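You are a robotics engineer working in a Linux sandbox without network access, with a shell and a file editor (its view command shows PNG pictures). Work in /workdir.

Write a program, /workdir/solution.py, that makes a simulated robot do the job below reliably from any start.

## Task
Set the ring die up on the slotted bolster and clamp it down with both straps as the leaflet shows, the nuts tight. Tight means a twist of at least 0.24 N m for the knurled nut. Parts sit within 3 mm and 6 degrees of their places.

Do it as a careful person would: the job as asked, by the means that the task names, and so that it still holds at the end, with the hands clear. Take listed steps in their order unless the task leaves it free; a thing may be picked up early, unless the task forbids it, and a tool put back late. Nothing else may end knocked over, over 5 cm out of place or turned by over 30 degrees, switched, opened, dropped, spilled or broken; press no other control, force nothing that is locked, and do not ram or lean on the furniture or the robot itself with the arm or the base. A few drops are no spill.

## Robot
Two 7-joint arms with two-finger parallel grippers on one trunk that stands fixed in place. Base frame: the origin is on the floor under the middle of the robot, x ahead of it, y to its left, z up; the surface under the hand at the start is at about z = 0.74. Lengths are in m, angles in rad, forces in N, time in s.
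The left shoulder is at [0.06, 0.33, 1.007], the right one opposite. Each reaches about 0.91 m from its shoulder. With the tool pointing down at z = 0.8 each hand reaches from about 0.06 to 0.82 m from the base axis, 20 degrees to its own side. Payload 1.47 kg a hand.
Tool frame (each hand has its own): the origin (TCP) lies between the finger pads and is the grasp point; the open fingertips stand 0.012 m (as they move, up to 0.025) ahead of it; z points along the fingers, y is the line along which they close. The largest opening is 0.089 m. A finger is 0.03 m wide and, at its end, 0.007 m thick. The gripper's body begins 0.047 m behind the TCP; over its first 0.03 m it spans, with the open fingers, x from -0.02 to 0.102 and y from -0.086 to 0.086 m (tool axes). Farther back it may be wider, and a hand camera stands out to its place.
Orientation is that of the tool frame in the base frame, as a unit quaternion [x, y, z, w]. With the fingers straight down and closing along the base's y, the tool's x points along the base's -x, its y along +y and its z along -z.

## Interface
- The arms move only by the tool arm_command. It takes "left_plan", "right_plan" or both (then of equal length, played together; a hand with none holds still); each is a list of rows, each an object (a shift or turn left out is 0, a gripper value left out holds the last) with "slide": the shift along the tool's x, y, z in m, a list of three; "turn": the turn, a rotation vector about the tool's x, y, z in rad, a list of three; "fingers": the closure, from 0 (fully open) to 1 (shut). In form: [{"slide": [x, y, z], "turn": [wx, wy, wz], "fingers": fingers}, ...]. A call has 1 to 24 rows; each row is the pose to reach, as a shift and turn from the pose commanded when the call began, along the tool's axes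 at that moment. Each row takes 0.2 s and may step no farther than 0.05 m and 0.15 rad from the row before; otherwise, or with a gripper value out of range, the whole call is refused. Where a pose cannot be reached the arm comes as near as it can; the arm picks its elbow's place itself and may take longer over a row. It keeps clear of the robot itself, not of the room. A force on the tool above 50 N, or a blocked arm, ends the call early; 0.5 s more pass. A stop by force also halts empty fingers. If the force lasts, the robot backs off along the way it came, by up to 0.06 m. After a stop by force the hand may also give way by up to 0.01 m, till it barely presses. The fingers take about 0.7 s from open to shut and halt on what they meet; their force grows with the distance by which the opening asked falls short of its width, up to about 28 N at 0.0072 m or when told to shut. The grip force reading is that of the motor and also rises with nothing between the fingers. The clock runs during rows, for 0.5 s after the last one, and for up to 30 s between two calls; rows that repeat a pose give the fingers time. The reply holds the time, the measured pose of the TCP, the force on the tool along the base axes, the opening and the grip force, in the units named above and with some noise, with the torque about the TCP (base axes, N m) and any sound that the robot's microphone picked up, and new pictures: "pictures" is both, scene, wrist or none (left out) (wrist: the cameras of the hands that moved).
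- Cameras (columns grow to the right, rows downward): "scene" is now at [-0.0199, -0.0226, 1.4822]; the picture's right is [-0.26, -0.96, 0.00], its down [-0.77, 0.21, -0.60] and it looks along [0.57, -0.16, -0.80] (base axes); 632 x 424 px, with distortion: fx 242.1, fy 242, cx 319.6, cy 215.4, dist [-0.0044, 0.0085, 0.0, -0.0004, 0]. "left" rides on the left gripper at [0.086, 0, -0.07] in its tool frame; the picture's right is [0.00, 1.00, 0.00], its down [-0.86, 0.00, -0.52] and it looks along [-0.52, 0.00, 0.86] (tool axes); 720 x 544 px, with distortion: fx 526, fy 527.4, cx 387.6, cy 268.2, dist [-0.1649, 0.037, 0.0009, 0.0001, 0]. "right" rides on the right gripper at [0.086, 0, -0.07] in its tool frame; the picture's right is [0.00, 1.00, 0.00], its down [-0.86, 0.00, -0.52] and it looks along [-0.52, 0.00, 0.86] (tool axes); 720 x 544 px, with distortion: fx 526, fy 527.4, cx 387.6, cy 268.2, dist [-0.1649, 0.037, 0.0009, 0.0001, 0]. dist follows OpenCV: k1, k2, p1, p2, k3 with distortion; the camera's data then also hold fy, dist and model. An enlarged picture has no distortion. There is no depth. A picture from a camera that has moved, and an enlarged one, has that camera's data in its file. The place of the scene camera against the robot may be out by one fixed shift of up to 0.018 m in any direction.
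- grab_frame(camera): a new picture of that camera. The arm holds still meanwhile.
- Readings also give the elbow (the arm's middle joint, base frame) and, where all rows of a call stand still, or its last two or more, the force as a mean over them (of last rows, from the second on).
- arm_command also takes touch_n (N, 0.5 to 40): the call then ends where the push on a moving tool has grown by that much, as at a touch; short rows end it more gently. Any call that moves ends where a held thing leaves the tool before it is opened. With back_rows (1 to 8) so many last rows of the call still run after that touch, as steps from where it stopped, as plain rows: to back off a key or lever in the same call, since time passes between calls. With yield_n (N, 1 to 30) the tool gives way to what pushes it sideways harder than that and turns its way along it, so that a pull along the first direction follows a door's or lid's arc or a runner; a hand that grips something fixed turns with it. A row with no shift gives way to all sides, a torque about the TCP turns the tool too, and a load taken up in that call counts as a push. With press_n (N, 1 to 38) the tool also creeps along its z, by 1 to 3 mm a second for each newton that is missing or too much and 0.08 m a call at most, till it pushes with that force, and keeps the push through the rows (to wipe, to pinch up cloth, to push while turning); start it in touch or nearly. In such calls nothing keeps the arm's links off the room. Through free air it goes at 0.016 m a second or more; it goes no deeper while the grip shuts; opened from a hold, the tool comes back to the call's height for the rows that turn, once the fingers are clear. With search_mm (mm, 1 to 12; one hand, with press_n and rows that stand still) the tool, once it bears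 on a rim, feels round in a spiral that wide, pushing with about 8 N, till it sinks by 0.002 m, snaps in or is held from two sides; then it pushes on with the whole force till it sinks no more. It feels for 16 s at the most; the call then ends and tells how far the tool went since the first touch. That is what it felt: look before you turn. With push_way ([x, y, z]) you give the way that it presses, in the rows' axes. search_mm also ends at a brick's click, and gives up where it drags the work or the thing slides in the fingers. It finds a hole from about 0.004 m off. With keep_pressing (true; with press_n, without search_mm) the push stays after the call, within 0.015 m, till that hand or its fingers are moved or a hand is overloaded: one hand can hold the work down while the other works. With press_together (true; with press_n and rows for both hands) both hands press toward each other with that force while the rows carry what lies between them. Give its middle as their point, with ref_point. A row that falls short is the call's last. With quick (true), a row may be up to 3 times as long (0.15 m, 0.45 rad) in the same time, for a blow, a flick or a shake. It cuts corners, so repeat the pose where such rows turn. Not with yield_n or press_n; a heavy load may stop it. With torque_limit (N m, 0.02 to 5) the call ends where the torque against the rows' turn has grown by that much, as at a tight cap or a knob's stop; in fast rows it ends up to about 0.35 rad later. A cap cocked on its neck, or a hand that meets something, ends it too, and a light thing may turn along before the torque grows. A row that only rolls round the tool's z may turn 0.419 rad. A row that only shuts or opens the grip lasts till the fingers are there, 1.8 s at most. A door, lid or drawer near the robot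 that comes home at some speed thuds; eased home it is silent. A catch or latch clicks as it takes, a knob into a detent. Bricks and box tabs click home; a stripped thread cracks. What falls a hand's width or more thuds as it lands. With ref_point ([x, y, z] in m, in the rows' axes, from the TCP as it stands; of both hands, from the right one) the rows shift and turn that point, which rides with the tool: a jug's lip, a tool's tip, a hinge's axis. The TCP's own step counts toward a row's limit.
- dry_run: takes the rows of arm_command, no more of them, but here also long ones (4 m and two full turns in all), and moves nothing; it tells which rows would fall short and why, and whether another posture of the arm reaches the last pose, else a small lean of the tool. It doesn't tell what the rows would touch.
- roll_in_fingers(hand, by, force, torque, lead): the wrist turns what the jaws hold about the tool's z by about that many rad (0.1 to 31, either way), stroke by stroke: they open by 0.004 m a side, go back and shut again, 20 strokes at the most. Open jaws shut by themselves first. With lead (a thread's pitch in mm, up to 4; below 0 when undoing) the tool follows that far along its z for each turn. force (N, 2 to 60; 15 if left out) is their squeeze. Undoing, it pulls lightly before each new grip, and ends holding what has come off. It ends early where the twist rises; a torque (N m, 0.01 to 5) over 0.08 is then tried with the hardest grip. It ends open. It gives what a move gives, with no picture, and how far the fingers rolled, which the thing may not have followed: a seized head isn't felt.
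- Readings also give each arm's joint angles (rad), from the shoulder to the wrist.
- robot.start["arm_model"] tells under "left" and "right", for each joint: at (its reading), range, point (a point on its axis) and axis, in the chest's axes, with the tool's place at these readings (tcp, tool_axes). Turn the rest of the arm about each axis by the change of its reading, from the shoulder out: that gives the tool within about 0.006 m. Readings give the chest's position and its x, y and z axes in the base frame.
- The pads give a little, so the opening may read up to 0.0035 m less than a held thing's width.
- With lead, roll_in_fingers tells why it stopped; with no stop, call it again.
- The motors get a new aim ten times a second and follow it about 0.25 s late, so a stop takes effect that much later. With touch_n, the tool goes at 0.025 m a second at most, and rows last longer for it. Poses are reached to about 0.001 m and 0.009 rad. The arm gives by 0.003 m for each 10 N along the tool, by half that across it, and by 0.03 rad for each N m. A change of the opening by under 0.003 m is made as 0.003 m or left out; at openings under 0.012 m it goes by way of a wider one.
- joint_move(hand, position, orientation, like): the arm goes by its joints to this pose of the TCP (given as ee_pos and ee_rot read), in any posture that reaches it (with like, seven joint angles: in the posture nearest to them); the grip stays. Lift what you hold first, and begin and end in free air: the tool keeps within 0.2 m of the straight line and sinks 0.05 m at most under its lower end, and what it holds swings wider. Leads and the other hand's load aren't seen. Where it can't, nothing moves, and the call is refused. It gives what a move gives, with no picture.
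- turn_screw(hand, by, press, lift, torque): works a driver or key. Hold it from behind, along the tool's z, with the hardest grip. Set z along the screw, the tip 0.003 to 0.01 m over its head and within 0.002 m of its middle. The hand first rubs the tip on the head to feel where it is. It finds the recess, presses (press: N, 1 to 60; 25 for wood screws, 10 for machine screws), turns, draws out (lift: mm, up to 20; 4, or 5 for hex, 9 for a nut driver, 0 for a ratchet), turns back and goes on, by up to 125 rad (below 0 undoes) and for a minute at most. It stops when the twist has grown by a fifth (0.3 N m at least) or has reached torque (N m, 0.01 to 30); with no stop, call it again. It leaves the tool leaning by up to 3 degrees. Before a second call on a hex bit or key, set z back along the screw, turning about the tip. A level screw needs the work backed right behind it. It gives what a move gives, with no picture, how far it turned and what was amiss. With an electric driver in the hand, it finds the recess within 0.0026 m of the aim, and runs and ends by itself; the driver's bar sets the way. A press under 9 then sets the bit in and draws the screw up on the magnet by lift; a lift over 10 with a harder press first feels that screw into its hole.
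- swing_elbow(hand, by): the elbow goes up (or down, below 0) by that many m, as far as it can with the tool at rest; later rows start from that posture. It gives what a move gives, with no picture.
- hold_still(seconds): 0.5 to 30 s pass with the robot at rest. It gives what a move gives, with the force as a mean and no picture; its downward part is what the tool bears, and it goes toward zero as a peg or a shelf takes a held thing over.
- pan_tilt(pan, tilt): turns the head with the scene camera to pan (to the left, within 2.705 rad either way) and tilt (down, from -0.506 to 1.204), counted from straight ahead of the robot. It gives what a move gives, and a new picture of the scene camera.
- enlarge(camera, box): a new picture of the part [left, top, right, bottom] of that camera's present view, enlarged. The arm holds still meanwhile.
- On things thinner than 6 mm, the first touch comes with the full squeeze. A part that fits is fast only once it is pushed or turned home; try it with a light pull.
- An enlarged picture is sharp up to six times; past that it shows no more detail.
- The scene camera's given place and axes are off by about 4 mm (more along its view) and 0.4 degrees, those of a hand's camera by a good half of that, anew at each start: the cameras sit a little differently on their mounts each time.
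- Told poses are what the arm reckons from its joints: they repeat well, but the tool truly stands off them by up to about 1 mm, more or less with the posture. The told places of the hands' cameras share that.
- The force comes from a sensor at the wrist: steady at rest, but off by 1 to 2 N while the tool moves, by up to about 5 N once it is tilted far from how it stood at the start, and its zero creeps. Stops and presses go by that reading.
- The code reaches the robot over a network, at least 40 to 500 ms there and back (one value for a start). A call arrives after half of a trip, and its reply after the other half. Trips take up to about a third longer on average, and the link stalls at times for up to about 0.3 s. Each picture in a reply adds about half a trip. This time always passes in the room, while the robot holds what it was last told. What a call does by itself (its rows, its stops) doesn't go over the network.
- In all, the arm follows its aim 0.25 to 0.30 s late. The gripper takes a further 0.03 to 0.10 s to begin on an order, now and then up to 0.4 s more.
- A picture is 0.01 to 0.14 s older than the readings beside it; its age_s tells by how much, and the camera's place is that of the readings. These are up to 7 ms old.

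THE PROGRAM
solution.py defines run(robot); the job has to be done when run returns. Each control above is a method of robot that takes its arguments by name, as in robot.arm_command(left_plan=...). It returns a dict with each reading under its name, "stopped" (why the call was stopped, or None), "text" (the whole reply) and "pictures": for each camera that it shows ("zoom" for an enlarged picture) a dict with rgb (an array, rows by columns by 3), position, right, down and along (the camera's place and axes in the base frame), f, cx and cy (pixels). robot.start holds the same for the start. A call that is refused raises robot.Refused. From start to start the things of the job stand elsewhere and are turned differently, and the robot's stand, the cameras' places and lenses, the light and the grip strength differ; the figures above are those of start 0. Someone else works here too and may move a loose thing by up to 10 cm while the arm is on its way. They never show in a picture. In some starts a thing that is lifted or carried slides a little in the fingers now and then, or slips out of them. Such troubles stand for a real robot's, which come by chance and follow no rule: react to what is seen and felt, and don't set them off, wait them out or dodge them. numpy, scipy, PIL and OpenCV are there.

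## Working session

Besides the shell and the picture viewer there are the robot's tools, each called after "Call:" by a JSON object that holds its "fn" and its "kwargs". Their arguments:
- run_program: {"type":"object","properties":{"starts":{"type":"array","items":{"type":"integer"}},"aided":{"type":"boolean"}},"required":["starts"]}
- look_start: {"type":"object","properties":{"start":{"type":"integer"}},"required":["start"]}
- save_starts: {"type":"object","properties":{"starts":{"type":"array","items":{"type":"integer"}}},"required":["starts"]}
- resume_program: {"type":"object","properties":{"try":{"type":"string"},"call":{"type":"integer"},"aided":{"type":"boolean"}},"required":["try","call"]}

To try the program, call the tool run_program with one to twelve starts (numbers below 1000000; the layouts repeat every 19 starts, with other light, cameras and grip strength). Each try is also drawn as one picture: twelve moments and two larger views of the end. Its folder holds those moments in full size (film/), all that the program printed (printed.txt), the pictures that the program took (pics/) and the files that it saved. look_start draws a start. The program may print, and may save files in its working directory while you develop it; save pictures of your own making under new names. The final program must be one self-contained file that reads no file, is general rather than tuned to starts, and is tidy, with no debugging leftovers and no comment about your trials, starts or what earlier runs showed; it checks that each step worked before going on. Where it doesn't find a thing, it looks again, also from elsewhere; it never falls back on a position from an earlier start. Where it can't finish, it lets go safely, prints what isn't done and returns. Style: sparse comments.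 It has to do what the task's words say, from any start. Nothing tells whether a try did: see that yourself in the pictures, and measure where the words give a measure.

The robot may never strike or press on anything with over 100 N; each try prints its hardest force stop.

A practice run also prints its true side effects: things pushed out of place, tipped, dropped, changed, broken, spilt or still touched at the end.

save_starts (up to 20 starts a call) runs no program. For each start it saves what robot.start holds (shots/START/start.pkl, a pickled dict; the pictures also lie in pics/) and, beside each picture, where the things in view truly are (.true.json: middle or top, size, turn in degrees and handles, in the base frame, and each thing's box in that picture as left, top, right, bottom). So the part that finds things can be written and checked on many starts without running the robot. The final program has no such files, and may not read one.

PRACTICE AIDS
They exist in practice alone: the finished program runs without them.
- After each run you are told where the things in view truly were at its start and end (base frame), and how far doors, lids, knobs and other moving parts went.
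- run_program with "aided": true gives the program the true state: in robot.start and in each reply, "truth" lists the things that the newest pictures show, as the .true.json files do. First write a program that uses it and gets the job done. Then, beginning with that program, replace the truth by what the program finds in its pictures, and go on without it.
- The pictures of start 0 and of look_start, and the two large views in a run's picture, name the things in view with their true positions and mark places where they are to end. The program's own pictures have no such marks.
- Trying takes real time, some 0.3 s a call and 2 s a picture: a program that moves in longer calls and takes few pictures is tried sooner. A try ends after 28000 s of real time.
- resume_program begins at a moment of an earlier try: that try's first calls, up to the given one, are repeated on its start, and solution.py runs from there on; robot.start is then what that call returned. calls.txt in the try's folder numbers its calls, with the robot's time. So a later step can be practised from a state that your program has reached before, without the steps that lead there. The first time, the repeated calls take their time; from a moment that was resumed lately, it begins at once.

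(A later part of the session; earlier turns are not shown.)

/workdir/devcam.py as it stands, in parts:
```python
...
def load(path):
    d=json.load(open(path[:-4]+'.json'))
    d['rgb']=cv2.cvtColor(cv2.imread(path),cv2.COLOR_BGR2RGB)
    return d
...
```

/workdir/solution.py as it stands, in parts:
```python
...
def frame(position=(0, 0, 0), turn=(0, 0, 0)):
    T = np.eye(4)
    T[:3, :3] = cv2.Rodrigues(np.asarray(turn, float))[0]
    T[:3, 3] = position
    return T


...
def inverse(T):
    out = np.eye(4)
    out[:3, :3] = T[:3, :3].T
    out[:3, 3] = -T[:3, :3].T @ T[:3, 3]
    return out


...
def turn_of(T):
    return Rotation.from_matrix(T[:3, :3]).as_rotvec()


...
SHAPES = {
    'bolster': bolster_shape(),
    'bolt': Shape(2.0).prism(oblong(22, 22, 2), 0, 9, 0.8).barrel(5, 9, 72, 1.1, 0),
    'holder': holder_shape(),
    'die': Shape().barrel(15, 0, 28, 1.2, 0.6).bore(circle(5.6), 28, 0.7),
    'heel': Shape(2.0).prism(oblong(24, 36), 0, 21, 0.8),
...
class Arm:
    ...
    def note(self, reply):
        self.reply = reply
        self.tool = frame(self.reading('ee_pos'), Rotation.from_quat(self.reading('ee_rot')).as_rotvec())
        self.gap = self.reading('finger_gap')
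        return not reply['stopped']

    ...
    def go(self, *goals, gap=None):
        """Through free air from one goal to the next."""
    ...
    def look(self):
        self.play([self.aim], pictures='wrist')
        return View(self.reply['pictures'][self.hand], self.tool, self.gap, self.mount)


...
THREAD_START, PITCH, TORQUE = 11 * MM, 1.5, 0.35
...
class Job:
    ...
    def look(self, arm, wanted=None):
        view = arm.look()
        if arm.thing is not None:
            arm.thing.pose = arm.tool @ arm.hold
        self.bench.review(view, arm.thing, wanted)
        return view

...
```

```bash
cd /workdir && cat src/e_job.py
```

```text
# ---------------------------------------------------------------- the job

# in mm: the width across the fingers (and the other way round), the fingertips' height over the foot,
# and the height over its seat at which a thing meets the rim of its place
WIDTH = {'bolt': 10, 'holder': 56, 'die': 30, 'heel': 36, 'strap': 30, 'washer': 26, 'nut': 34}
CROSSWISE = {'holder': 84, 'heel': 24, 'strap': 84}
TIPS = {'bolt': 45, 'holder': 4, 'die': 20, 'heel': 7, 'strap': 2.5, 'washer': 1.7, 'nut': 4}
ENTRY = {'bolt': 20, 'holder': 12, 'die': 18, 'heel': 3, 'strap': 34, 'washer': 22, 'nut': 14}
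# what goes where on the bolster, in the leaflet's order: kind, x and the foot's height (mm)
STEPS = [('bolt', SLOT, FLOOR), ('bolt', -SLOT, FLOOR), ('holder', 0, TOP), ('die', 0, TOP),
         ('heel', POCKET, TOP - 3), ('heel', -POCKET, TOP - 3), ('strap', SLOT, 46), ('strap', -SLOT, 46),
         ('washer', SLOT, 58), ('washer', -SLOT, 58), ('nut', SLOT, 66), ('nut', -SLOT, 66)]
THREAD_START, PITCH, TORQUE = 11 * MM, 1.5, 0.35
LEANS = [(0, 0, 0)] + [sign * np.array(turn) for turn in ((0, 0.2, 0), (0, 0.35, 0), (0.12, 0, 0)) for sign in (1, -1)]
HIGH = 1.07
PARKED = {'left': hand_pose((0.25, 0.5, HIGH), -PI / 2), 'right': hand_pose((0.42, -0.42, HIGH), PI / 2)}
STATIONS = [hand_pose((0.52, y, HIGH), side * PI / 2) for y, side in ((-0.42, 1), (-0.12, 1), (-0.02, -1), (-0.25, -1))]
MORE_STATIONS = [hand_pose((x, y, 1.04), heading) for x, y, heading in (
    (0.42, -0.4, -PI / 2), (0.55, -0.45, 0), (0.55, -0.2, 0), (0.5, 0.0, 0), (0.42, 0.12, PI / 2), (0.38, -0.15, PI / 2))]

Grasp = namedtuple('Grasp', 'merit room pose width gap')


class Job:
    def __init__(self, robot):
        self.right, self.left = Arm(robot, 'right'), Arm(robot, 'left')
        self.bench = Bench()
        self.gauged = set()

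    # ------------------------------------------------------------ moving and looking

    def travel(self, arm, goal, gap=None):
        """Up, across and down to the goal, clear of all that stands on the bench."""
        bench = self.bench
        cloud, boxes = np.vstack([bench.cloud(arm.thing), bench.clutter()[::3]]), arm.boxes(gap)
        floor = min(arm.aim[2, 3], goal[2, 3])
        path = [raised(pose, floor - pose[2, 3]) for pose in [arm.aim] + arm.route(arm.aim, goal, 0.012)]
        height = max(goal[2, 3], floor + max(lift_needed(pose, boxes, cloud, 12 * MM) for pose in path))
        if 'bolt' in bench.missing():
            height = max(height, bench.z + HEIGHT['bolt'] + boxes[:, 4].max() + 12 * MM)
        goal = raised(goal, lift_needed(goal, boxes, cloud, 10 * MM))
        arm.go(raised(arm.aim, max(height - arm.aim[2, 3], 0)), raised(goal, height - goal[2, 3]), goal, gap=gap)
        if np.linalg.norm(arm.tool[:3, 3] - goal[:3, 3]) > 4 * MM:
            log('short', (arm.tool - goal)[:3, 3] * 1e3)  #dev
            arm.go(goal)

    def sight(self, arm, pose, rise, back):
        """A pose over the given one from which the camera sees its spot almost straight on."""
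        above = pose @ frame((0, 0, -rise))
        aside = above @ frame((-back, 0, 0))
        return aside if arm.reaches(aside) else above

    def look(self, arm, wanted=None):
        view = arm.look()
        if arm.thing is not None:
            arm.thing.pose = arm.tool @ arm.hold
        self.bench.review(view, arm.thing, wanted)
        return view

    def survey(self):
        bench, arm, views = self.bench, self.right, []
        self.left.jump(PARKED['left'])
        for pose in STATIONS + MORE_STATIONS:
            arm.go(pose) if views else arm.jump(pose)
            views.append(arm.look())
            if len(views) >= len(STATIONS):
                bench.take_in(views)
                if bench.all('bolster'):
                    return views
        raise Trouble('the bolster was not found')

    def find(self, kind):
        """Look round till all things of a kind are known: first where one was lost, then all over the bench."""
        bench, arm = self.bench, self.right
        places = [thing.middle[:2] for thing in bench.lost if thing.kind == kind][-1:]
        near = [hand_pose((*place, bench.z + rise), heading) @ frame((rise / 4, 0, 0)) for place in places
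                for rise, turn in ((0.2, 0), (0.22, PI), (0.24, PI / 2), (0.24, -PI / 2))
                for heading in [yaw_of(arm.aim) + turn]]
        for pose in near + STATIONS + MORE_STATIONS:
            if kind not in bench.missing():
                return
            while not arm.reaches(pose) and abs(arm.wrist(pose)) < 2.6:
                pose = shifted(pose, 0.02 * unit(arm.shoulder - pose[:3, 3]) * (1, 1, 0))
            if arm.reaches(pose):
                self.travel(arm, pose, OPEN)
                self.look(arm)
        bench.adopt(bench.doubtful, 0.35)

    def gauge(self, views):
        """Find the camera's seat on the right hand by sight, and the bolster's height by touch."""
        arm, bench, bolster = self.right, self.bench, self.bench.bolster
        views = [view for view in views if view.shows(apply(bolster.pose, bolster.shape.corners)).mean() > 0.5]
        for turn in (0, PI, PI / 2, -PI / 2):
            pose = hand_pose(apply(bolster.pose, (0, 0, 0.14)), yaw_of(bolster.pose) + turn) @ frame((-0.02, 0, 0))
            if arm.reaches(pose) and sum(view.eye[2] < 1.05 for view in views) < 2:
                self.travel(arm, pose)
                views.append(arm.look())
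        _, bolster.pose, support = calibrate(views, bolster.pose, 0.01, 0.01)
        if support < 0.5:
            raise Trouble('the bolster was not made out')
        gap = 0.02
        spot = hand_pose(apply(bolster.pose, (0, -0.035, TOP * MM + tip_depth(gap))), yaw_of(arm.aim))
        self.travel(arm, raised(spot, 0.03), gap)
        arm.go(raised(spot, 8 * MM))
        if not arm.feel(raised(spot, -7 * MM), 3, 0.004):
            raise Trouble('the bolster was not felt')
        bench.z = arm.tool[2, 3] - tip_depth(arm.gap) - TOP * MM
        arm.go(raised(spot, 0.03))
        for thing in bench.things:
            thing.pose[2, 3] = bench.z
        arm.mount, bolster.pose, support = calibrate(views, bolster.pose, 0.01, 0.2 * MM)
        log('cal', bolster.pose[:3, 3] * 1e3, support, arm.mount[:3, 3] * 1e3, turn_of(arm.mount) * 1e3)  #dev

    def gauge_left(self):
        arm, bolster = self.left, self.bench.bolster
        place = bolster.pose[:3, 3] + (0, 0, 0.17)
        pose = hand_pose(place - 0.08 * unit(place - arm.shoulder) * (1, 1, 0), PI / 2)
        while not arm.reaches(pose):
            pose = shifted(pose, (-0.005, 0.01, 0))
        self.travel(arm, pose)
        mount, _, support = calibrate([arm.look()], bolster.pose, 0.3 * MM, 0.3 * MM)
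        log('cal left', support, mount[:3, 3] * 1e3, turn_of(mount) * 1e3)  #dev
        if support > 0.4:
            arm.mount = mount
        self.gauged.add(arm.hand)

    # ------------------------------------------------------------ taking things

    def grasp(self, arm, thing, any_way=False, without=None):
        """The best way to take a thing: as its step needs it or, for moving it about, in any way."""
        kind, bench = thing.kind, self.bench
        cloud = np.vstack([apply(pose, shape.cloud) for shape, pose in bench.bodies(thing)
                           if without is None or pose is not without.pose])
        cloud, clutter = (points[np.linalg.norm(points[:, :2] - thing.middle[:2], axis=1) < 0.2]
                          for points in (cloud, bench.clutter()))
        period = SYMMETRY[kind] or PI / 12
        if any_way:
            period = PI / 2 if kind in CROSSWISE else PI / 12
        offsets = (0, 0.02, -0.02) if any_way and CROSSWISE.get(kind, 0) > 60 else (0,)
        best = Grasp(-1, -1, None, 0, 0)
        for turn, offset, lean in product(np.arange(0, 2 * PI - 0.01, period), offsets, LEANS[:7 if any_way else 1]):
            crosswise = kind in CROSSWISE and abs(np.sin(turn)) > 0.5
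            width = (CROSSWISE if crosswise else WIDTH)[kind] * MM
            dip = 0.015 * abs(lean[1]) + (width / 2 + 0.012) * abs(lean[0])
            tips = (offset + 0.007 * np.sign(lean[1]), 0, -max(TIPS[kind] * MM, 1.7 * MM + dip))
            pose = hand_pose(thing.pose[:3, 3], yaw_of(thing.pose) + turn) @ frame(tips, lean)
            pose = pose @ frame((0, 0, -tip_depth(width)))
            if (crosswise and offset) or not (arm.reaches(pose) and arm.reaches(raised(pose, 0.07))):
                continue
            cost = 0.3 * MM * abs(arm.wrist(pose) - arm.wrist(arm.aim)) + 0.04 * abs(offset)
            cost += 6 * MM * (abs(lean[1]) + 4 * abs(lean[0]))
            for gap in np.minimum(width + np.array([12, 8, 5]) * MM, OPEN):
                boxes, slack = hand_boxes(gap), (gap - width) / 2
                room = clearance(pose, boxes, cloud)
                merit = min(room, slack) + 0.1 * min(room, 0.01) - cost
                merit += 0.5 * min(max(clearance(pose, boxes, clutter), -3 * MM) - slack, 0)
                if merit > best.merit:
                    best = Grasp(merit, min(room, slack), pose, width, gap)
        return best

    def pick(self, arm, thing, any_way=False):
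        grasp = self.grasp(arm, thing, any_way)
        for _ in range(3):
            self.travel(arm, self.sight(arm, grasp.pose, 0.07, 0.035), grasp.gap)
            self.look(arm, thing)
            if thing not in self.bench.things:
                raise Trouble(f'the {thing.kind} is not where it was')
            last, grasp = grasp, self.grasp(arm, thing, any_way)
            if grasp.room < 0:
                raise Trouble(f'no room for the fingers at the {thing.kind}')
            if np.linalg.norm(turn_of(inverse(last.pose) @ grasp.pose)) < 0.3 and apart(last.pose, grasp.pose) < 0.02:
                break
        above = grasp.pose @ frame((0, 0, -0.065))
        arm.go(above, gap=grasp.gap)
        if arm.feel(grasp.pose, 6, 0.02) and np.linalg.norm((arm.tool - grasp.pose)[:3, 3]) > 2 * MM:
            raise Trouble(f'the fingers met something at the {thing.kind}')
        arm.grip(0)
        if not -5 * MM < arm.gap - grasp.width < 2 * MM:
            raise Trouble(f'the {thing.kind} is not between the fingers')
        hold = inverse(arm.tool) @ thing.pose
        if thing.kind in CROSSWISE:
            hold = hold @ level((0, 0, 0), wrap(yaw_of(arm.tool) - yaw_of(thing.pose), PI / 2))
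        hold[1, 3] -= (inverse(arm.tool) @ np.append(thing.pose[:3, 3] + (0, 0, TIPS[thing.kind] * MM), 1))[1]
        seen, support = self.in_hand(arm, arm.look(), thing, hold)
        log('hold', thing.kind, 'room', grasp.room * 1e3, 'gap', arm.gap * 1e3, arm.reading('finger_force'), hold[:3, 3] * 1e3, 'seen', (seen - hold)[:3, 3] * 1e3, turn_of(seen @ inverse(hold)) * 1e3, support)  #dev
        if support < 0.4 or np.linalg.norm((seen - hold)[:3, 3]) > 2.5 * MM:
            raise Trouble(f'the {thing.kind} is not held as planned')
        if thing.kind == 'bolt':
            hold[:3, :3] = seen[:3, :3]
        arm.thing, arm.hold, arm.seen, arm.width = thing, hold, seen, arm.gap

    def in_hand(self, arm, view, thing, hold):
        spread = (3 * MM, 0.5 * MM, 0, 0, 0, 0.1 if thing.kind == 'bolt' else 0.002)
        seen, support, _ = fit(view, thing.shape, arm.tool @ hold, spread, 2 * MM, axes=arm.tool)
        return inverse(arm.tool) @ seen, support

    def release(self, arm):
        thing = arm.thing
        thing.pose, thing.sharpness = arm.tool @ arm.hold, 0.0
        arm.play([arm.tool], min(arm.gap + 0.01, OPEN))
        arm.thing = None
        arm.go(arm.aim @ frame((0, 0, -0.07)))
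        return thing

    def free_spot(self, arm):
        """The tool pose that stands the held thing on bare bench, with room round it for the right hand."""
        bench, thing = self.bench, arm.thing
        free = (bench.ground > 0).astype(np.uint8)
        index = np.round((bench.cloud(thing)[:, :2] - GRID[0, 0]) / CELL).astype(int)
        free[tuple(np.clip(index, 0, np.array(free.shape) - 1).T)] = 0
        room = cv2.distanceTransform(free, cv2.DIST_L2, 5) * CELL
        need = np.linalg.norm(thing.shape.corners[:, :2], axis=1).max() + 0.035
        merit = 10 * np.minimum(room, need) - np.linalg.norm(GRID - arm.tool[:2, 3], axis=2)
        for hand in (arm, self.right):
            reach = np.linalg.norm(GRID - hand.shoulder[:2], axis=2)
            merit[(reach > 0.66) | (reach < 0.25)] = -1
        place = GRID[np.unravel_index(merit.argmax(), merit.shape)]
        hold = inverse(arm.hold)
        poses = [level((*place, bench.z), yaw) @ hold for yaw in np.arange(24) * PI / 12]
        cloud = bench.cloud(thing)
        return min(poses, key=lambda pose: abs(arm.wrist(pose) - arm.wrist(arm.aim)) + 10 * (not arm.reaches(pose))
                   + 5 * (clearance(pose, arm.boxes(arm.gap + 0.01), cloud) < 8 * MM))

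    def put_down(self, arm):
        for _ in range(3):
            goal = self.free_spot(arm)
            self.travel(arm, self.sight(arm, goal, 0.07, 0.035))
            self.look(arm)
            if clearance(goal, arm.boxes(arm.gap + 0.01), self.bench.cloud(arm.thing)) > 5 * MM:
                break
        self.travel(arm, raised(goal, 0.04))
        arm.feel(raised(goal, -8 * MM), 4, 0.01)
        log('put down', (arm.tool - goal)[:3, 3] * 1e3)  #dev
        thing = self.release(arm)
        thing.pose = level((*thing.pose[:2, 3], self.bench.z), yaw_of(thing.pose))
        self.look(arm, thing)

    def relay(self, thing):
        """Move a thing to a free spot with whichever hand takes it best; False where neither can."""
        ways = [(self.grasp(arm, thing, True), arm) for arm in (self.right, self.left)]
        grasp, arm = max(ways, key=lambda way: way[0].merit - 1.5 * MM * (way[1] is self.left))
        log('relay', thing.kind, arm.hand, grasp.room * 1e3)  #dev
        if grasp.room < 1 * MM:
            return False
        if arm is self.left:
            self.travel(self.right, PARKED['right'])
            if arm.hand not in self.gauged:
                self.gauge_left()
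        self.pick(arm, thing, True)
        self.put_down(arm)
        if arm is self.left:
            self.travel(arm, PARKED['left'])
        return True

    def fetch(self, kind):
        """Take a loose thing of that kind in the right hand, moving it or its neighbours first where need be."""
        bench, arm = self.bench, self.right
        for _ in range(4):
            for missing in bench.missing():
                if missing in (kind, 'bolt'):
                    self.find(missing)
            things = [thing for thing in bench.all(kind) if thing.loose]
            if not things:
                raise Trouble(f'no {kind} was found')
            grasp, thing = max(((self.grasp(arm, thing), thing) for thing in things), key=lambda way: way[0].merit)
            if not thing.upright:
                raise Fatal(f'the {kind} has fallen over')
            if grasp.room > 2 * MM:
                return self.pick(arm, thing)
            neighbours = [other for other in bench.things if other.loose and other is not thing
                          and apart(other.pose, thing.pose) < 0.12]
            neighbours.sort(key=lambda other: -max(self.grasp(hand, thing, True, other).merit
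                                                   for hand in (arm, self.left)))
            if not any(self.relay(other) for other in [thing] + neighbours):
                break
        raise Trouble(f'the {kind} cannot be taken')

    # ------------------------------------------------------------ setting things in

    def goal(self, arm, seat):
        """The tool pose that puts the held thing on that seat, with the least turn of the wrist."""
        period = SYMMETRY[arm.thing.kind]
        turns = np.arange(0, 2 * PI - 0.01, period) if period else yaw_of(arm.hold) + np.arange(4) * PI / 2
        poses = [seat @ level((0, 0, 0), turn) @ inverse(arm.hold) for turn in turns]
        boards = np.vstack([np.zeros((0, 3))] + [apply(pose, shape.cloud) for shape, pose in self.bench.boards])
        return min(poses, key=lambda pose: abs(arm.wrist(pose) - arm.wrist(arm.aim)) + 10 * (not arm.reaches(pose))
                   + 3 * (abs(arm.wrist(pose)) > 2.3) + 5 * (clearance(pose, arm.boxes(), boards) < 0.02))

    def locate(self, view, kind, local):
        """The seat's pose as this picture has it: on the bolster, or on the part that guides the thing."""
        bench, bolster = self.bench, self.bench.bolster
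        spread = (2 * MM, 2 * MM, 0.3 * MM, 0, 0, 0.005)
        seen, support, _ = fit(view, bolster.shape, bolster.pose, spread, 2 * MM, bench.bodies(bolster))
        if support < 0.5:
            raise Trouble('the bolster is not where it was')
        bolster.pose = sighted(view, seen, 'bolster', bench.z)
        seat = bolster.pose @ local
        guides = bench.all('holder') if kind == 'die' else bench.all('bolt') if kind in ON_BOLT else []
        for guide in [guide for guide in guides if apart(guide.pose, seat) < 0.01]:
            seen, support, _ = fit(view, guide.shape, guide.pose, spread, 2 * MM, bench.bodies(guide))
            log(' guide', apply(inverse(bolster.pose), seen[:3, 3]) * 1e3, support)  #dev
            if support > 0.45 and apart(seen, seat) < 2.5 * MM:
                guide.pose[:2, 3] = seat[:2, 3] = seen[:2, 3]
        return seat

    def insert(self, arm, local):
        thing = arm.thing
        kind, entry = thing.kind, ENTRY[thing.kind] * MM
        rise = max(entry + 0.03, 0.095 - local[2, 3])
        self.travel(arm, self.sight(arm, self.goal(arm, self.bench.bolster.pose @ local), rise, 0.045))
        view = self.look(arm)
        seen, support = self.in_hand(arm, view, thing, arm.seen)
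        log(' carry', (seen - arm.seen)[:3, 3] * 1e3, turn_of(seen @ inverse(arm.seen)) * 1e3, support, arm.gap * 1e3)  #dev
        if not arm.holds() or support < 0.4 or np.linalg.norm((seen - arm.seen)[:3, 3]) > 1.2 * MM:
            raise Trouble(f'the {kind} has moved in the fingers')
        goal = self.goal(arm, self.locate(view, kind, local))
        arm.go(raised(goal, arm.aim[2, 3] - goal[2, 3]), raised(goal, entry + 5 * MM))
        near = (inverse(goal) @ arm.tool)[:2, 3]  #dev
        arm.feel(raised(goal, -3 * MM), 5, 0.008)
        allowed = THREAD_START if kind == 'nut' else 1.5 * MM
        log(' down', near * 1e3, (inverse(goal) @ arm.tool)[:3, 3] * 1e3, arm.reading('force'))  #dev
        if arm.tool[2, 3] - goal[2, 3] > allowed and arm.holds():
            arm.search(3, 9)
            log(' search', (inverse(goal) @ arm.tool)[:3, 3] * 1e3, arm.reading('force'), arm.gap * 1e3, (arm.reply['stopped'] or '')[30:75])  #dev
        if arm.tool[2, 3] - goal[2, 3] > allowed or not arm.holds():
            raise Trouble(f'the {kind} did not go in')

    def slide(self, arm, seat):
        """Draw the held bolt along its slot to the end."""
        along = seat[:3, 1]
        for _ in range(4):
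            rest = (seat - arm.tool @ arm.hold)[:3, 3] @ along
            if rest < 0.8 * MM:
                break
            arm.go(shifted(raised(arm.tool, 0.4 * MM), -MM * along))
            arm.feel(shifted(arm.aim, (rest + 4 * MM) * along), 6, 0.015)
            log(' slid', (inverse(seat) @ arm.tool @ arm.hold)[:3, 3] * 1e3, arm.reading('force'))  #dev

    def tighten(self, arm):
        """Run the nut down its thread till the twist asked for is reached."""
        for _ in range(5):
            arm.note(arm.robot.roll_in_fingers(hand=arm.hand, by=31, lead=PITCH, torque=TORQUE))
            arm.aim = arm.tool
            log(' roll', (arm.tool @ arm.hold)[2, 3] * 1e3 - self.bench.z * 1e3, arm.reply.get('fingers rolled'), arm.reply['stopped'])  #dev
            if arm.reply['stopped']:
                return 'torque asked' in arm.reply['stopped']
        return False

    def sits(self, view, thing, seat):
        """Whether the picture shows the thing on its seat."""
        period = SYMMETRY[thing.kind]
        spread = (3 * MM, 3 * MM, 0, 0, 0, 0.1 if period else 0)
        seen, support, _ = fit(view, thing.shape, seat, spread, 3 * MM, self.bench.bodies(thing))
        askew = abs(wrap(yaw_of(seen) - yaw_of(seat)))
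        log(' sits', thing.kind, (inverse(seat) @ seen)[:2, 3] * 1e3, np.degrees(askew), support)  #dev
        if support < 0.4 or apart(seen, seat) > 2.3 * MM or askew > np.radians(4.5):
            return False
        thing.pose = seen
        return True

    def set_up(self, kind, x, z):
        arm, bolster = self.right, self.bench.bolster
        local = frame(np.array([x, LINE, z]) * MM)
        self.fetch(kind)
        self.insert(arm, shifted(local, (0, (MOUTH - 1 - LINE) * MM, 0)) if kind == 'bolt' else local)
        if kind == 'bolt':
            self.slide(arm, bolster.pose @ local)
        tight = kind != 'nut' or self.tighten(arm)
        thing = self.release(arm)
        thing.seated = True
        if not (self.sits(self.look(arm), thing, bolster.pose @ local) and tight):
            raise Fatal(f'the {kind} does not sit right')

    def recover(self):
        """Get both hands empty and clear after a step that went wrong."""
        for arm in (self.left, self.right):
            if arm.holds():
                arm.feel(raised(arm.aim, 0.045), 20, 0.025)
                self.put_down(arm)
            elif arm.tool[2, 3] < self.bench.z + 0.2:
                if arm.thing is not None:
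                    arm.thing.pose = arm.tool @ arm.hold
                    self.bench.forget(arm.thing)
                    arm.thing = None
                arm.grip(min(arm.gap + 0.012, OPEN) if arm.gap > 3 * MM else 0.03)
                arm.go(arm.aim @ frame((0, 0, -0.07)))
                self.look(arm)
            if arm is self.left and apart(arm.tool, PARKED['left']) > 0.02:
                self.travel(arm, PARKED['left'])

    def persist(self, step, *details):
        for attempt in range(10):
            try:
                if attempt:
                    self.recover()
                return step(*details)
            except Trouble as trouble:
                log('TROUBLE', trouble)  #dev
                last = trouble
        raise last

    def work(self):
        self.gauge(self.survey())
        for step in STEPS:
            self.persist(self.set_up, *step)
        self.travel(self.right, PARKED['right'])
        log('DONE')  #dev


ON_BOLT = ('strap', 'washer', 'nut')


class Fatal(Exception):
    pass


def run(robot):
    try:
        Job(robot).work()
    except (Trouble, Fatal) as trouble:
        print('Not done:', trouble)
```

```bash
cd /workdir && ls runs/015_start1 && sed -n 70,90p runs/015_start1/calls.txt | cut -c1-300 && sed -n 204,232p runs/015_start1/calls.txt | cut -c1-300; cat runs/015_start1/printed.txt | cut -c1-300; ls runs/015_start1/pics | wc -l
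```

```text
calls.txt
film
film.png
log.txt
pics
printed.txt
solution.py
70 177.6 s arm_command
71 182.0 s arm_command
72 183.5 s arm_command
73 184.8 s arm_command
74 188.2 s arm_command
75 189.4 s arm_command
76 191.6 s arm_command
77 194.1 s arm_command
78 206.0 s arm_command
79 208.9 s arm_command
80 211.5 s arm_command
81 212.7 s arm_command
82 215.3 s arm_command
83 220.7 s arm_command
84 222.1 s arm_command
85 223.6 s arm_command
86 224.8 s arm_command
87 227.5 s arm_command
88 228.7 s arm_command
89 230.5 s arm_command
90 234.9 s arm_command
204 499.2 s arm_command
205 503.8 s arm_command
206 504.9 s arm_command
207 507.0 s arm_command
208 509.9 s arm_command
209 574.0 s roll_in_fingers
210 636.8 s roll_in_fingers
211 671.2 s roll_in_fingers
212 672.6 s arm_command
213 674.1 s arm_command
214 675.2 s arm_command
215 678.4 s arm_command
216 679.5 s arm_command
217 681.9 s arm_command
218 687.0 s arm_command
219 688.9 s arm_command
220 690.0 s arm_command
221 693.6 s arm_command
222 694.8 s arm_command
223 697.0 s arm_command
224 699.9 s arm_command
225 767.0 s roll_in_fingers
226 828.0 s roll_in_fingers
227 886.1 s roll_in_fingers
228 887.5 s arm_command
229 889.0 s arm_command
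230 890.1 s arm_command
36 p11 TROUBLE the bolt is not where it was
78 p23 TROUBLE the die did not go in
127 p38 TROUBLE the strap is not where it was
Not done: the nut does not sit right
144
```

View /workdir/runs/015_start1/film.png

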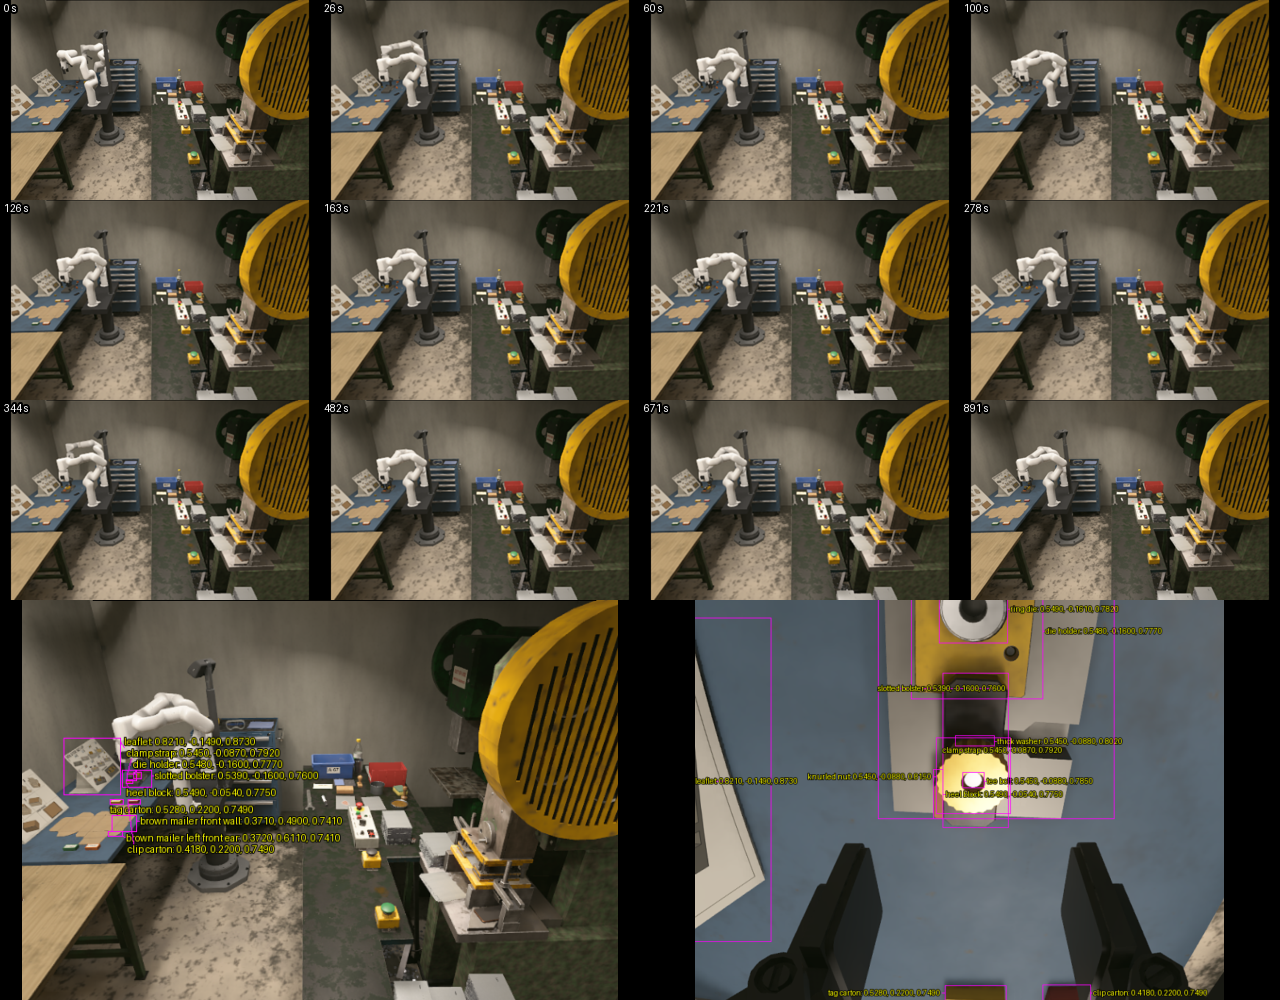

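```bash
cd /workdir && ls runs/015_start1/pics | head -150 | tr '\n' ' '
```

```text
000_left.json 000_left.png 000_right.json 000_right.png 000_scene.json 000_scene.png 004_right.json 004_right.png 006_right.json 006_right.png 011_right.json 011_right.png 014_right.json 014_right.png 017_right.json 017_right.png 021_right.json 021_right.png 030_right.json 030_right.png 035_right.json 035_right.png 038_right.json 038_right.png 047_right.json 047_right.png 050_right.json 050_right.png 053_right.json 053_right.png 056_right.json 056_right.png 061_right.json 061_right.png 064_right.json 064_right.png 073_right.json 073_right.png 076_right.json 076_right.png 081_right.json 081_right.png 083_right.json 083_right.png 089_right.json 089_right.png 092_right.json 092_right.png 096_right.json 096_right.png 099_right.json 099_right.png 106_right.json 106_right.png 112_right.json 112_right.png 114_right.json 114_right.png 119_right.json 119_right.png 121_right.json 121_right.png 127_right.json 127_right.png 129_right.json 129_right.png 134_right.json 134_right.png 136_right.json 136_right.png 142_right.json 142_right.png 144_right.json 144_right.png 149_right.json 149_right.png 151_right.json 151_right.png 156_right.json 156_right.png 159_right.json 159_right.png 162_right.json 162_right.png 164_right.json 164_right.png 167_right.json 167_right.png 170_right.json 170_right.png 174_right.json 174_right.png 176_right.json 176_right.png 178_right.json 178_right.png 183_right.json 183_right.png 185_right.json 185_right.png 192_right.json 192_right.png 194_right.json 194_right.png 198_right.json 198_right.png 201_right.json 201_right.png 207_right.json 207_right.png 209_right.json 209_right.png 214_right.json 214_right.png 216_right.json 216_right.png 221_right.json 221_right.png 223_right.json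 223_right.png 226_right.json 226_right.png 230_right.json 230_right.png 232_right.json 232_right.png 238_right.json 238_right.png 240_right.json 240_right.png 244_right.json 244_right.png 246_right.json 246_right.png 258_right.json 258_right.png 260_right.json 260_right.png 264_right.json 264_right.png 266_right.json 266_right.png 277_right.json 277_right.png 
```

```bash
cd /workdir && cat > src/z_dev.py <<'EOF'


import pickle, io, sys, time as _time, traceback as _tb
np.set_printoptions(suppress=True, linewidth=200)
_calls = [0, 0]
_log = []
_RESUME = None
def log(*items):
    out = ' '.join(str(np.round(np.asarray(i, float), 1)) if isinstance(i, (np.ndarray, list)) else '%.2f' % i if isinstance(i, (float, np.floating)) else str(i) for i in items)
    _log.append(f'{_calls[0]} p{_calls[1]} {out}')
    try:
        open('log.txt', 'w').write('\n'.join(_log) + '\n')
    except OSError:
        pass
    if out.startswith(('DONE',)):
        print(_log[-1][:110])
_trace = []
class _Robot:
    def __init__(self, robot):
        self._r, self.start, self.Refused = robot, robot.start, robot.Refused
    def __getattr__(self, name):
        f = getattr(self._r, name)
        def g(*a, **k):
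            _calls[0] += 1
            r = f(*a, **k)
            _calls[1] += len(r.get('pictures') or {})
            h = k.get('hand') or ('left' if 'left_plan' in k else 'right')
            if h + '_ee_pos' in r:
                opts = {n: v for n, v in k.items() if not n.endswith('plan') and n not in ('position', 'orientation', 'like', 'hand')}
                _trace.append(f"{_calls[0]} p{_calls[1]} t={r['time']:.0f} {name} {h} {opts} pos={np.round(np.array(r[h + '_ee_pos']) * 1e3, 1)} rot={np.round(r[h + '_ee_rot'], 3)} F={r[h + '_force']} M={r[h + '_moment']} gap={r[h + '_finger_gap'] * 1e3:.1f} grip={r[h + '_finger_force']} {r['stopped'] or ''} {[(n, r[n]) for n in r if 'sound' in n or 'heard' in n]}")
                open('trace.txt', 'w').write('\n'.join(_trace) + '\n')
            return r
        return g
class _P(pickle.Pickler):
    def persistent_id(self, o):
        if isinstance(o, _Robot): return ('robot',)
        if isinstance(o, type) and globals().get(o.__name__) is o and o.__module__ == __name__: return ('class', o.__name__)
        if isinstance(o, Shape):
            for k, s in SHAPES.items():
                if s is o: return ('shape', k)
        if isinstance(o, dict) and 'pictures' in o and 'text' in o: return ('reply',)
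def _load(path, robot):
    class U(pickle.Unpickler):
        def persistent_load(self, pid):
            return robot if pid[0] == 'robot' else robot.start if pid[0] == 'reply' else globals()[pid[1]] if pid[0] == 'class' else SHAPES[pid[1]]
    return U(open(path, 'rb')).load()
def checkpoint(job, tag):
    import gzip
    b = io.BytesIO(); _P(b).dump((job, tag, list(_calls)))
    open(f'state_{_calls[0]}.pkl', 'wb').write(b.getvalue())
_run = run
def run(robot):
    t = _time.time()
    r = _Robot(robot)
    try:
        if _RESUME:
            job, tag, calls = _load(_RESUME, r)
            _calls[:] = calls
            _experiment(job, tag) if '_experiment' in globals() else job.finish(tag)
        else:
            _run(r)
    except Exception:
        log('CRASH', _tb.format_exc())
        print(_tb.format_exc()[-400:])
    log('real time', _time.time() - t, 'cpu', _time.process_time())
EOF
cat > build.sh <<'EOF'
#!/bin/bash
# build.sh [final] | build.sh resume RUN CALL [experiment.py]
cd /workdir
if [ "$1" = final ]; then cat src/[a-y]*.py | grep -v '#dev$' > solution.py
else
  cat src/*.py > solution.py
  if [ "$1" = resume ]; then echo "_RESUME = '/workdir/runs/$2/state_$3.pkl'" >> solution.py; [ -n "$4" ] && cat $4 >> solution.py; fi
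  if [ "$1" = exp ]; then cat $2 >> solution.py; fi
fi
python3 -m py_compile solution.py && wc -l solution.py
EOF
cat > /tmp/exp_roll.py <<'EOF'
def _run(robot):
    arm = Arm(robot, 'right')
    t0 = arm.tool
    print(robot.start['text'][:600])
    for k in range(8):
        arm.note(robot.roll_in_fingers(hand='right', by=6, lead=PITCH, torque=TORQUE))
        d = inverse(t0) @ arm.tool
        log(' roll', (arm.tool - t0)[:3, 3] * 1e3, turn_of(d) * 1e3, arm.reply.get('fingers rolled'), arm.reply['stopped'], arm.gap * 1e3)
        if k == 0: log(arm.reply['text'])
        arm.aim = arm.tool
        if arm.reply['stopped']: break
    arm.go(arm.aim @ frame((0, 0, -0.07)))
    arm.look()
EOF
./build.sh exp /tmp/exp_roll.py
```

```text
1351 solution.py
```

Call:
{"fn": "resume_program", "kwargs": {"try": "runs/015_start1", "call": 224}}

```text
start 1: the program ran to its end; ended at 881 s after 9 calls; force stops 0; side effects: none; picture: runs/016_start1/film.png
truly, at the start (base frame, m): die holder middle [0.383, -0.45, 0.749], turned 107.0 degrees; ring die middle [0.485, -0.356, 0.754], turned -162.0 degrees; tee bolt middle [0.67, -0.168, 0.776], turned 93.0 degrees; heel block middle [0.442, -0.219, 0.75], turned 33.0 degrees; clamp strap middle [0.367, 0.006, 0.746], turned -116.0 degrees; tee bolt middle [0.504, -0.53, 0.776], turned -141.0 degrees; heel block middle [0.515, -0.463, 0.75], turned -93.0 degrees; clamp strap middle [0.609, -0.333, 0.746], turned 171.0 degrees; thick washer middle [0.369, -0.221, 0.744], turned 176.0 degrees; knurled nut middle [0.636, 0.049, 0.749], turned -120.0 degrees; knurled nut middle [0.67, -0.254, 0.749], turned 100.0 degrees; slotted bolster middle [0.539, -0.16, 0.76], turned -90.0 degrees; clip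 carton middle [0.418, 0.22, 0.749], turned 0.0 degrees; tag carton middle [0.528, 0.22, 0.749], turned 0.0 degrees; ear defenders middle [0.1, -0.85, 1.001], turned 170.0 degrees; leaflet middle [0.821, -0.149, 0.873], turned -88.0 degrees
truly, at the end (base frame, m): die holder middle [0.548, -0.16, 0.777], turned 90.0 degrees; ring die middle [0.549, -0.161, 0.782], turned -133.0 degrees; tee bolt middle [0.548, -0.088, 0.785], turned 87.0 degrees; heel block middle [0.549, -0.054, 0.775], turned 90.0 degrees; clamp strap middle [0.546, -0.232, 0.792], turned -90.0 degrees; thick washer middle [0.547, -0.088, 0.802], turned 167.0 degrees; clamp strap middle [0.547, -0.087, 0.792], turned -90.0 degrees; thick washer middle [0.547, -0.232, 0.802], turned 178.0 degrees; knurled nut middle [0.547, -0.232, 0.815], turned 143.0 degrees; knurled nut middle [0.548, -0.088, 0.815], turned 112.0 degrees; slotted bolster middle [0.539, -0.16, 0.76], turned -90.0 degrees; leaflet middle [0.821, -0.149, 0.873], turned -88.0 degrees; tag carton middle [0.528, 0.22, 0.749], turned 0.0 degrees; brown mailer front wall middle [0.371, 0.49, 0.741], turned to 0.0 degrees (shut 90.0, open 0.0); brown mailer left front ear middle [0.372, 0.611, 0.741], turned to -0.0 degrees (shut 90.0, open 0.0); clip carton middle [0.418, 0.22, 0.749], turned 0.0 degrees
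truly, parts that move: brown mailer front wall turns from 90 (shut) to 0 (open) degrees: 0 at the start, 0 to 0 on the way, 0 at the end; brown mailer left front ear turns from 90 (shut) to 0 (open) degrees: -0 at the start, -0 to -0 on the way, -0 at the end; brown mailer right front ear turns from 90 (shut) to 0 (open) degrees: -0 at the start, -0 to -0 on the way, -0 at the end; brown mailer left outer wall turns from 90 (shut) to 0 (open) degrees: -0 at the start, -0 to -0 on the way, -0 at the end; brown mailer right inner wall turns from 90 (shut) to 0 (open) degrees: 0 at the start, 0 to 0 on the way, 0 at the end
time: 699.9
left_ee_pos: [0.251, 0.4993, 1.0704]
left_ee_rot: [-0.707, 0.707, 0.001, 0.002]
left_force: [-0.5, -0.2, -0.3]
left_moment: [0.03, -0.08, 0.0]
left_finger_gap: 0.0887
left_finger_force: 0.0
left_joint angles: [-0.656, -0.773, -0.044, 2.384, -0.033, 1.527, -2.257]
left_elbow: [-0.0743, 0.23, 1.2528]
right_ee_pos: [0.5487, -0.0863, 0.8435]
right_ee_rot: [0.869, 0.495, 0.0, -0.001]
right_force: [0.1, 0.0, 0.3]
right_moment: [0.01, -0.02, 0.0]
right_finger_gap: 0.0333
right_finger_force: 27.9
right_joint angles: [0.223, 0.408, 0.264, 1.892, -0.136, 0.859, -0.482]
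right_elbow: [0.216, -
```

```bash
cd /workdir && cat runs/016_start1/log.txt | cut -c1-900; cat runs/016_start1/trace.txt | cut -c1-260
```

```text
1 p0  roll [-1.4 -2.  -0.8] [  -5.7    3.3 2850.2] 6.00 None 50.30
1 p0 time: 719.2
left_ee_pos: [0.2511, 0.4993, 1.0704]
left_ee_rot: [-0.707, 0.707, 0.001, 0.002]
left_force: [-0.3, -0.2, -0.3]
left_mean force: [-0.33, -0.18, -0.26]
left_moment: [0.03, -0.06, 0.0]
left_finger_gap: 0.0887
left_finger_force: 0.0
left_joint angles: [-0.654, -0.773, -0.045, 2.384, -0.033, 1.527, -2.257]
left_elbow: [-0.0743, 0.23, 1.2528]
right_ee_pos: [0.5473, -0.0883, 0.8427]
right_ee_rot: [-0.616, 0.788, -0.001, -0.001]
right_force: [0.3, 0.0, 0.2]
right_mean force: [0.36, -0.08, 0.11]
right_moment: [0.0, 0.05, 0.0]
right_finger_gap: 0.0503
right_finger_force: 0.0
right_joint angles: [0.74, 0.408, -0.307, 1.901, 0.157, 0.857, 2.168]
right_elbow: [0.1901, -0.2321, 1.2562]
chest position: [-0.0002, -0.0001, 1.007]
chest axes: [[1.0, 0.0, 0.0], [0.0, 1.0, 0.0], [0.0, 0.0, 1.0]]
fingers rolled: 6.004
strokes: 3
2 p0  roll [-0.9 -1.  -2.2] [  -6.6   -0.8 2578.1] 6.00 None 50.30
3 p0  roll [-1.6 -1.8 -4. ] [  -8.9    3.4 2295.4] 6.00 None 50.30
4 p0  roll [-1.3 -0.6 -5.5] [ -22.8  -10.7 2012. ] 6.00 None 50.30
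5 p0  roll [-0.5 -0.5 -5.7] [ -19.9   -9.4 1739.7] 6.00 None 50.30
6 p0  roll [-1.3 -0.7 -7. ] [ -25.8  -15.5 1458.5] 6.00 None 49.60
7 p0  roll [-1.3 -0.7 -7. ] [ -40.    -1.4 2552.4] 1.76 the twist at the wrist rose to the torque asked for 50.70
9 p1 real time 374.86 cpu 1.37
1 p0 t=719 roll_in_fingers right {'by': 6, 'lead': 1.5, 'torque': 0.35} pos=[547.3 -88.3 842.7] rot=[-0.616  0.788 -0.001 -0.001] F=[0.3, 0.0, 0.2] M=[0.0, 0.05, 0.0] gap=50.3 grip=0.0  []
2 p0 t=748 roll_in_fingers right {'by': 6, 'lead': 1.5, 'torque': 0.35} pos=[547.8 -87.3 841.3] rot=[ 0.717 -0.697  0.     0.002] F=[0.4, 0.0, -0.1] M=[0.0, 0.07, 0.0] gap=50.3 grip=0.0  []
3 p0 t=776 roll_in_fingers right {'by': 6, 'lead': 1.5, 'torque': 0.35} pos=[547.1 -88.1 839.5] rot=[ 0.808 -0.589  0.002  0.002] F=[0.5, 0.0, 0.1] M=[0.01, 0.09, -0.01] gap=50.3 grip=0.0  []
4 p0 t=805 roll_in_fingers right {'by': 6, 'lead': 1.5, 'torque': 0.35} pos=[547.4 -86.9 838. ] rot=[ 0.883 -0.469  0.     0.01 ] F=[0.5, -0.2, -0.1] M=[0.02, 0.08, 0.0] gap=50.3 grip=0.0  []
5 p0 t=834 roll_in_fingers right {'by': 6, 'lead': 1.5, 'torque': 0.35} pos=[548.2 -86.8 837.8] rot=[ 0.939 -0.345  0.     0.009] F=[0.4, -0.1, 0.1] M=[0.02, 0.07, 0.0] gap=50.3 grip=0.1  []
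6 p0 t=862 roll_in_fingers right {'by': 6, 'lead': 1.5, 'torque': 0.35} pos=[547.4 -87.  836.5] rot=[ 0.978 -0.21  -0.001  0.013] F=[0.3, 0.0, 0.0] M=[0.01, 0.05, 0.0] gap=49.6 grip=0.1  []
7 p0 t=878 roll_in_fingers right {'by': 6, 'lead': 1.5, 'torque': 0.35} pos=[547.4 -87.  836.5] rot=[ 0.726 -0.688  0.006  0.013] F=[0.4, -0.3, 0.0] M=[0.05, 0.07, 0.0] gap=50.7 grip=0.0 the twist at the wrist rose to the torque asked for []
8 p0 t=880 arm_command right {} pos=[547.7 -85.6 907.5] rot=[ 0.726 -0.688  0.006  0.012] F=[0.2, 0.0, -0.2] M=[0.01, 0.04, 0.0] gap=50.7 grip=0.0  []
9 p1 t=881 arm_command right {'pictures': 'wrist'} pos=[547.8 -85.3 906.9] rot=[ 0.726 -0.688  0.006  0.013] F=[0.1, -0.1, -0.1] M=[0.02, 0.02, 0.0] gap=50.7 grip=0.1  []
```

```bash
cd /workdir && python3 -c "
import pickle
s=pickle.load(open('shots/1/start.pkl','rb'))
for j in s['arm_model']['right']['joints'] if 'joints' in s['arm_model']['right'] else s['arm_model']['right'].items(): print(j)
print([k for k in s])
"
```

```text
('at', [-1.04249, -0.74002, 0.43947, 2.36876, 0.29426, 1.4673, 2.40227])
('range', [[-3.05433, 3.05433], [-2.02458, 2.05949], [-3.05433, 3.05433], [-0.05236, 3.15905], [-3.05433, 3.05433], [-1.65806, 3.10669], [-3.05433, 3.05433]])
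('point', [[0.06, -0.33, 0.0], [0.06, -0.33, 0.0], [-0.0396, -0.1594, 0.2164], [-0.0026, -0.1784, 0.2484], [0.2699, -0.3965, 0.2871], [0.2699, -0.3965, 0.2871], [0.3262, -0.4476, 0.1901]])
('axis', [[0.0, 0.0, 1.0], [0.8636, 0.5041, 0.0], [-0.3399, 0.5824, 0.7384], [0.6232, 0.7276, -0.287], [0.7351, -0.6701, -0.1026], [0.6738, 0.7389, 0.0017], [0.0017, 0.0007, -1.0]])
('slides', [False, False, False, False, False, False, False])
('tcp', [0.3264, -0.4475, 0.0403])
('tool_axes', [[-1.0, 0.0, -0.0017], [0.0, 1.0, 0.0007], [0.0017, 0.0007, -1.0]])
['stopped', 'text', 'time', 'left_ee_pos', 'left_ee_rot', 'left_force', 'left_moment', 'left_finger_gap', 'left_finger_force', 'left_joint angles', 'left_elbow', 'right_ee_pos', 'right_ee_rot', 'right_force', 'right_moment', 'right_finger_gap', 'right_finger_force', 'right_joint angles', 'right_elbow', 'chest position', 'chest axes', 'pictures', 'arm_model']
```

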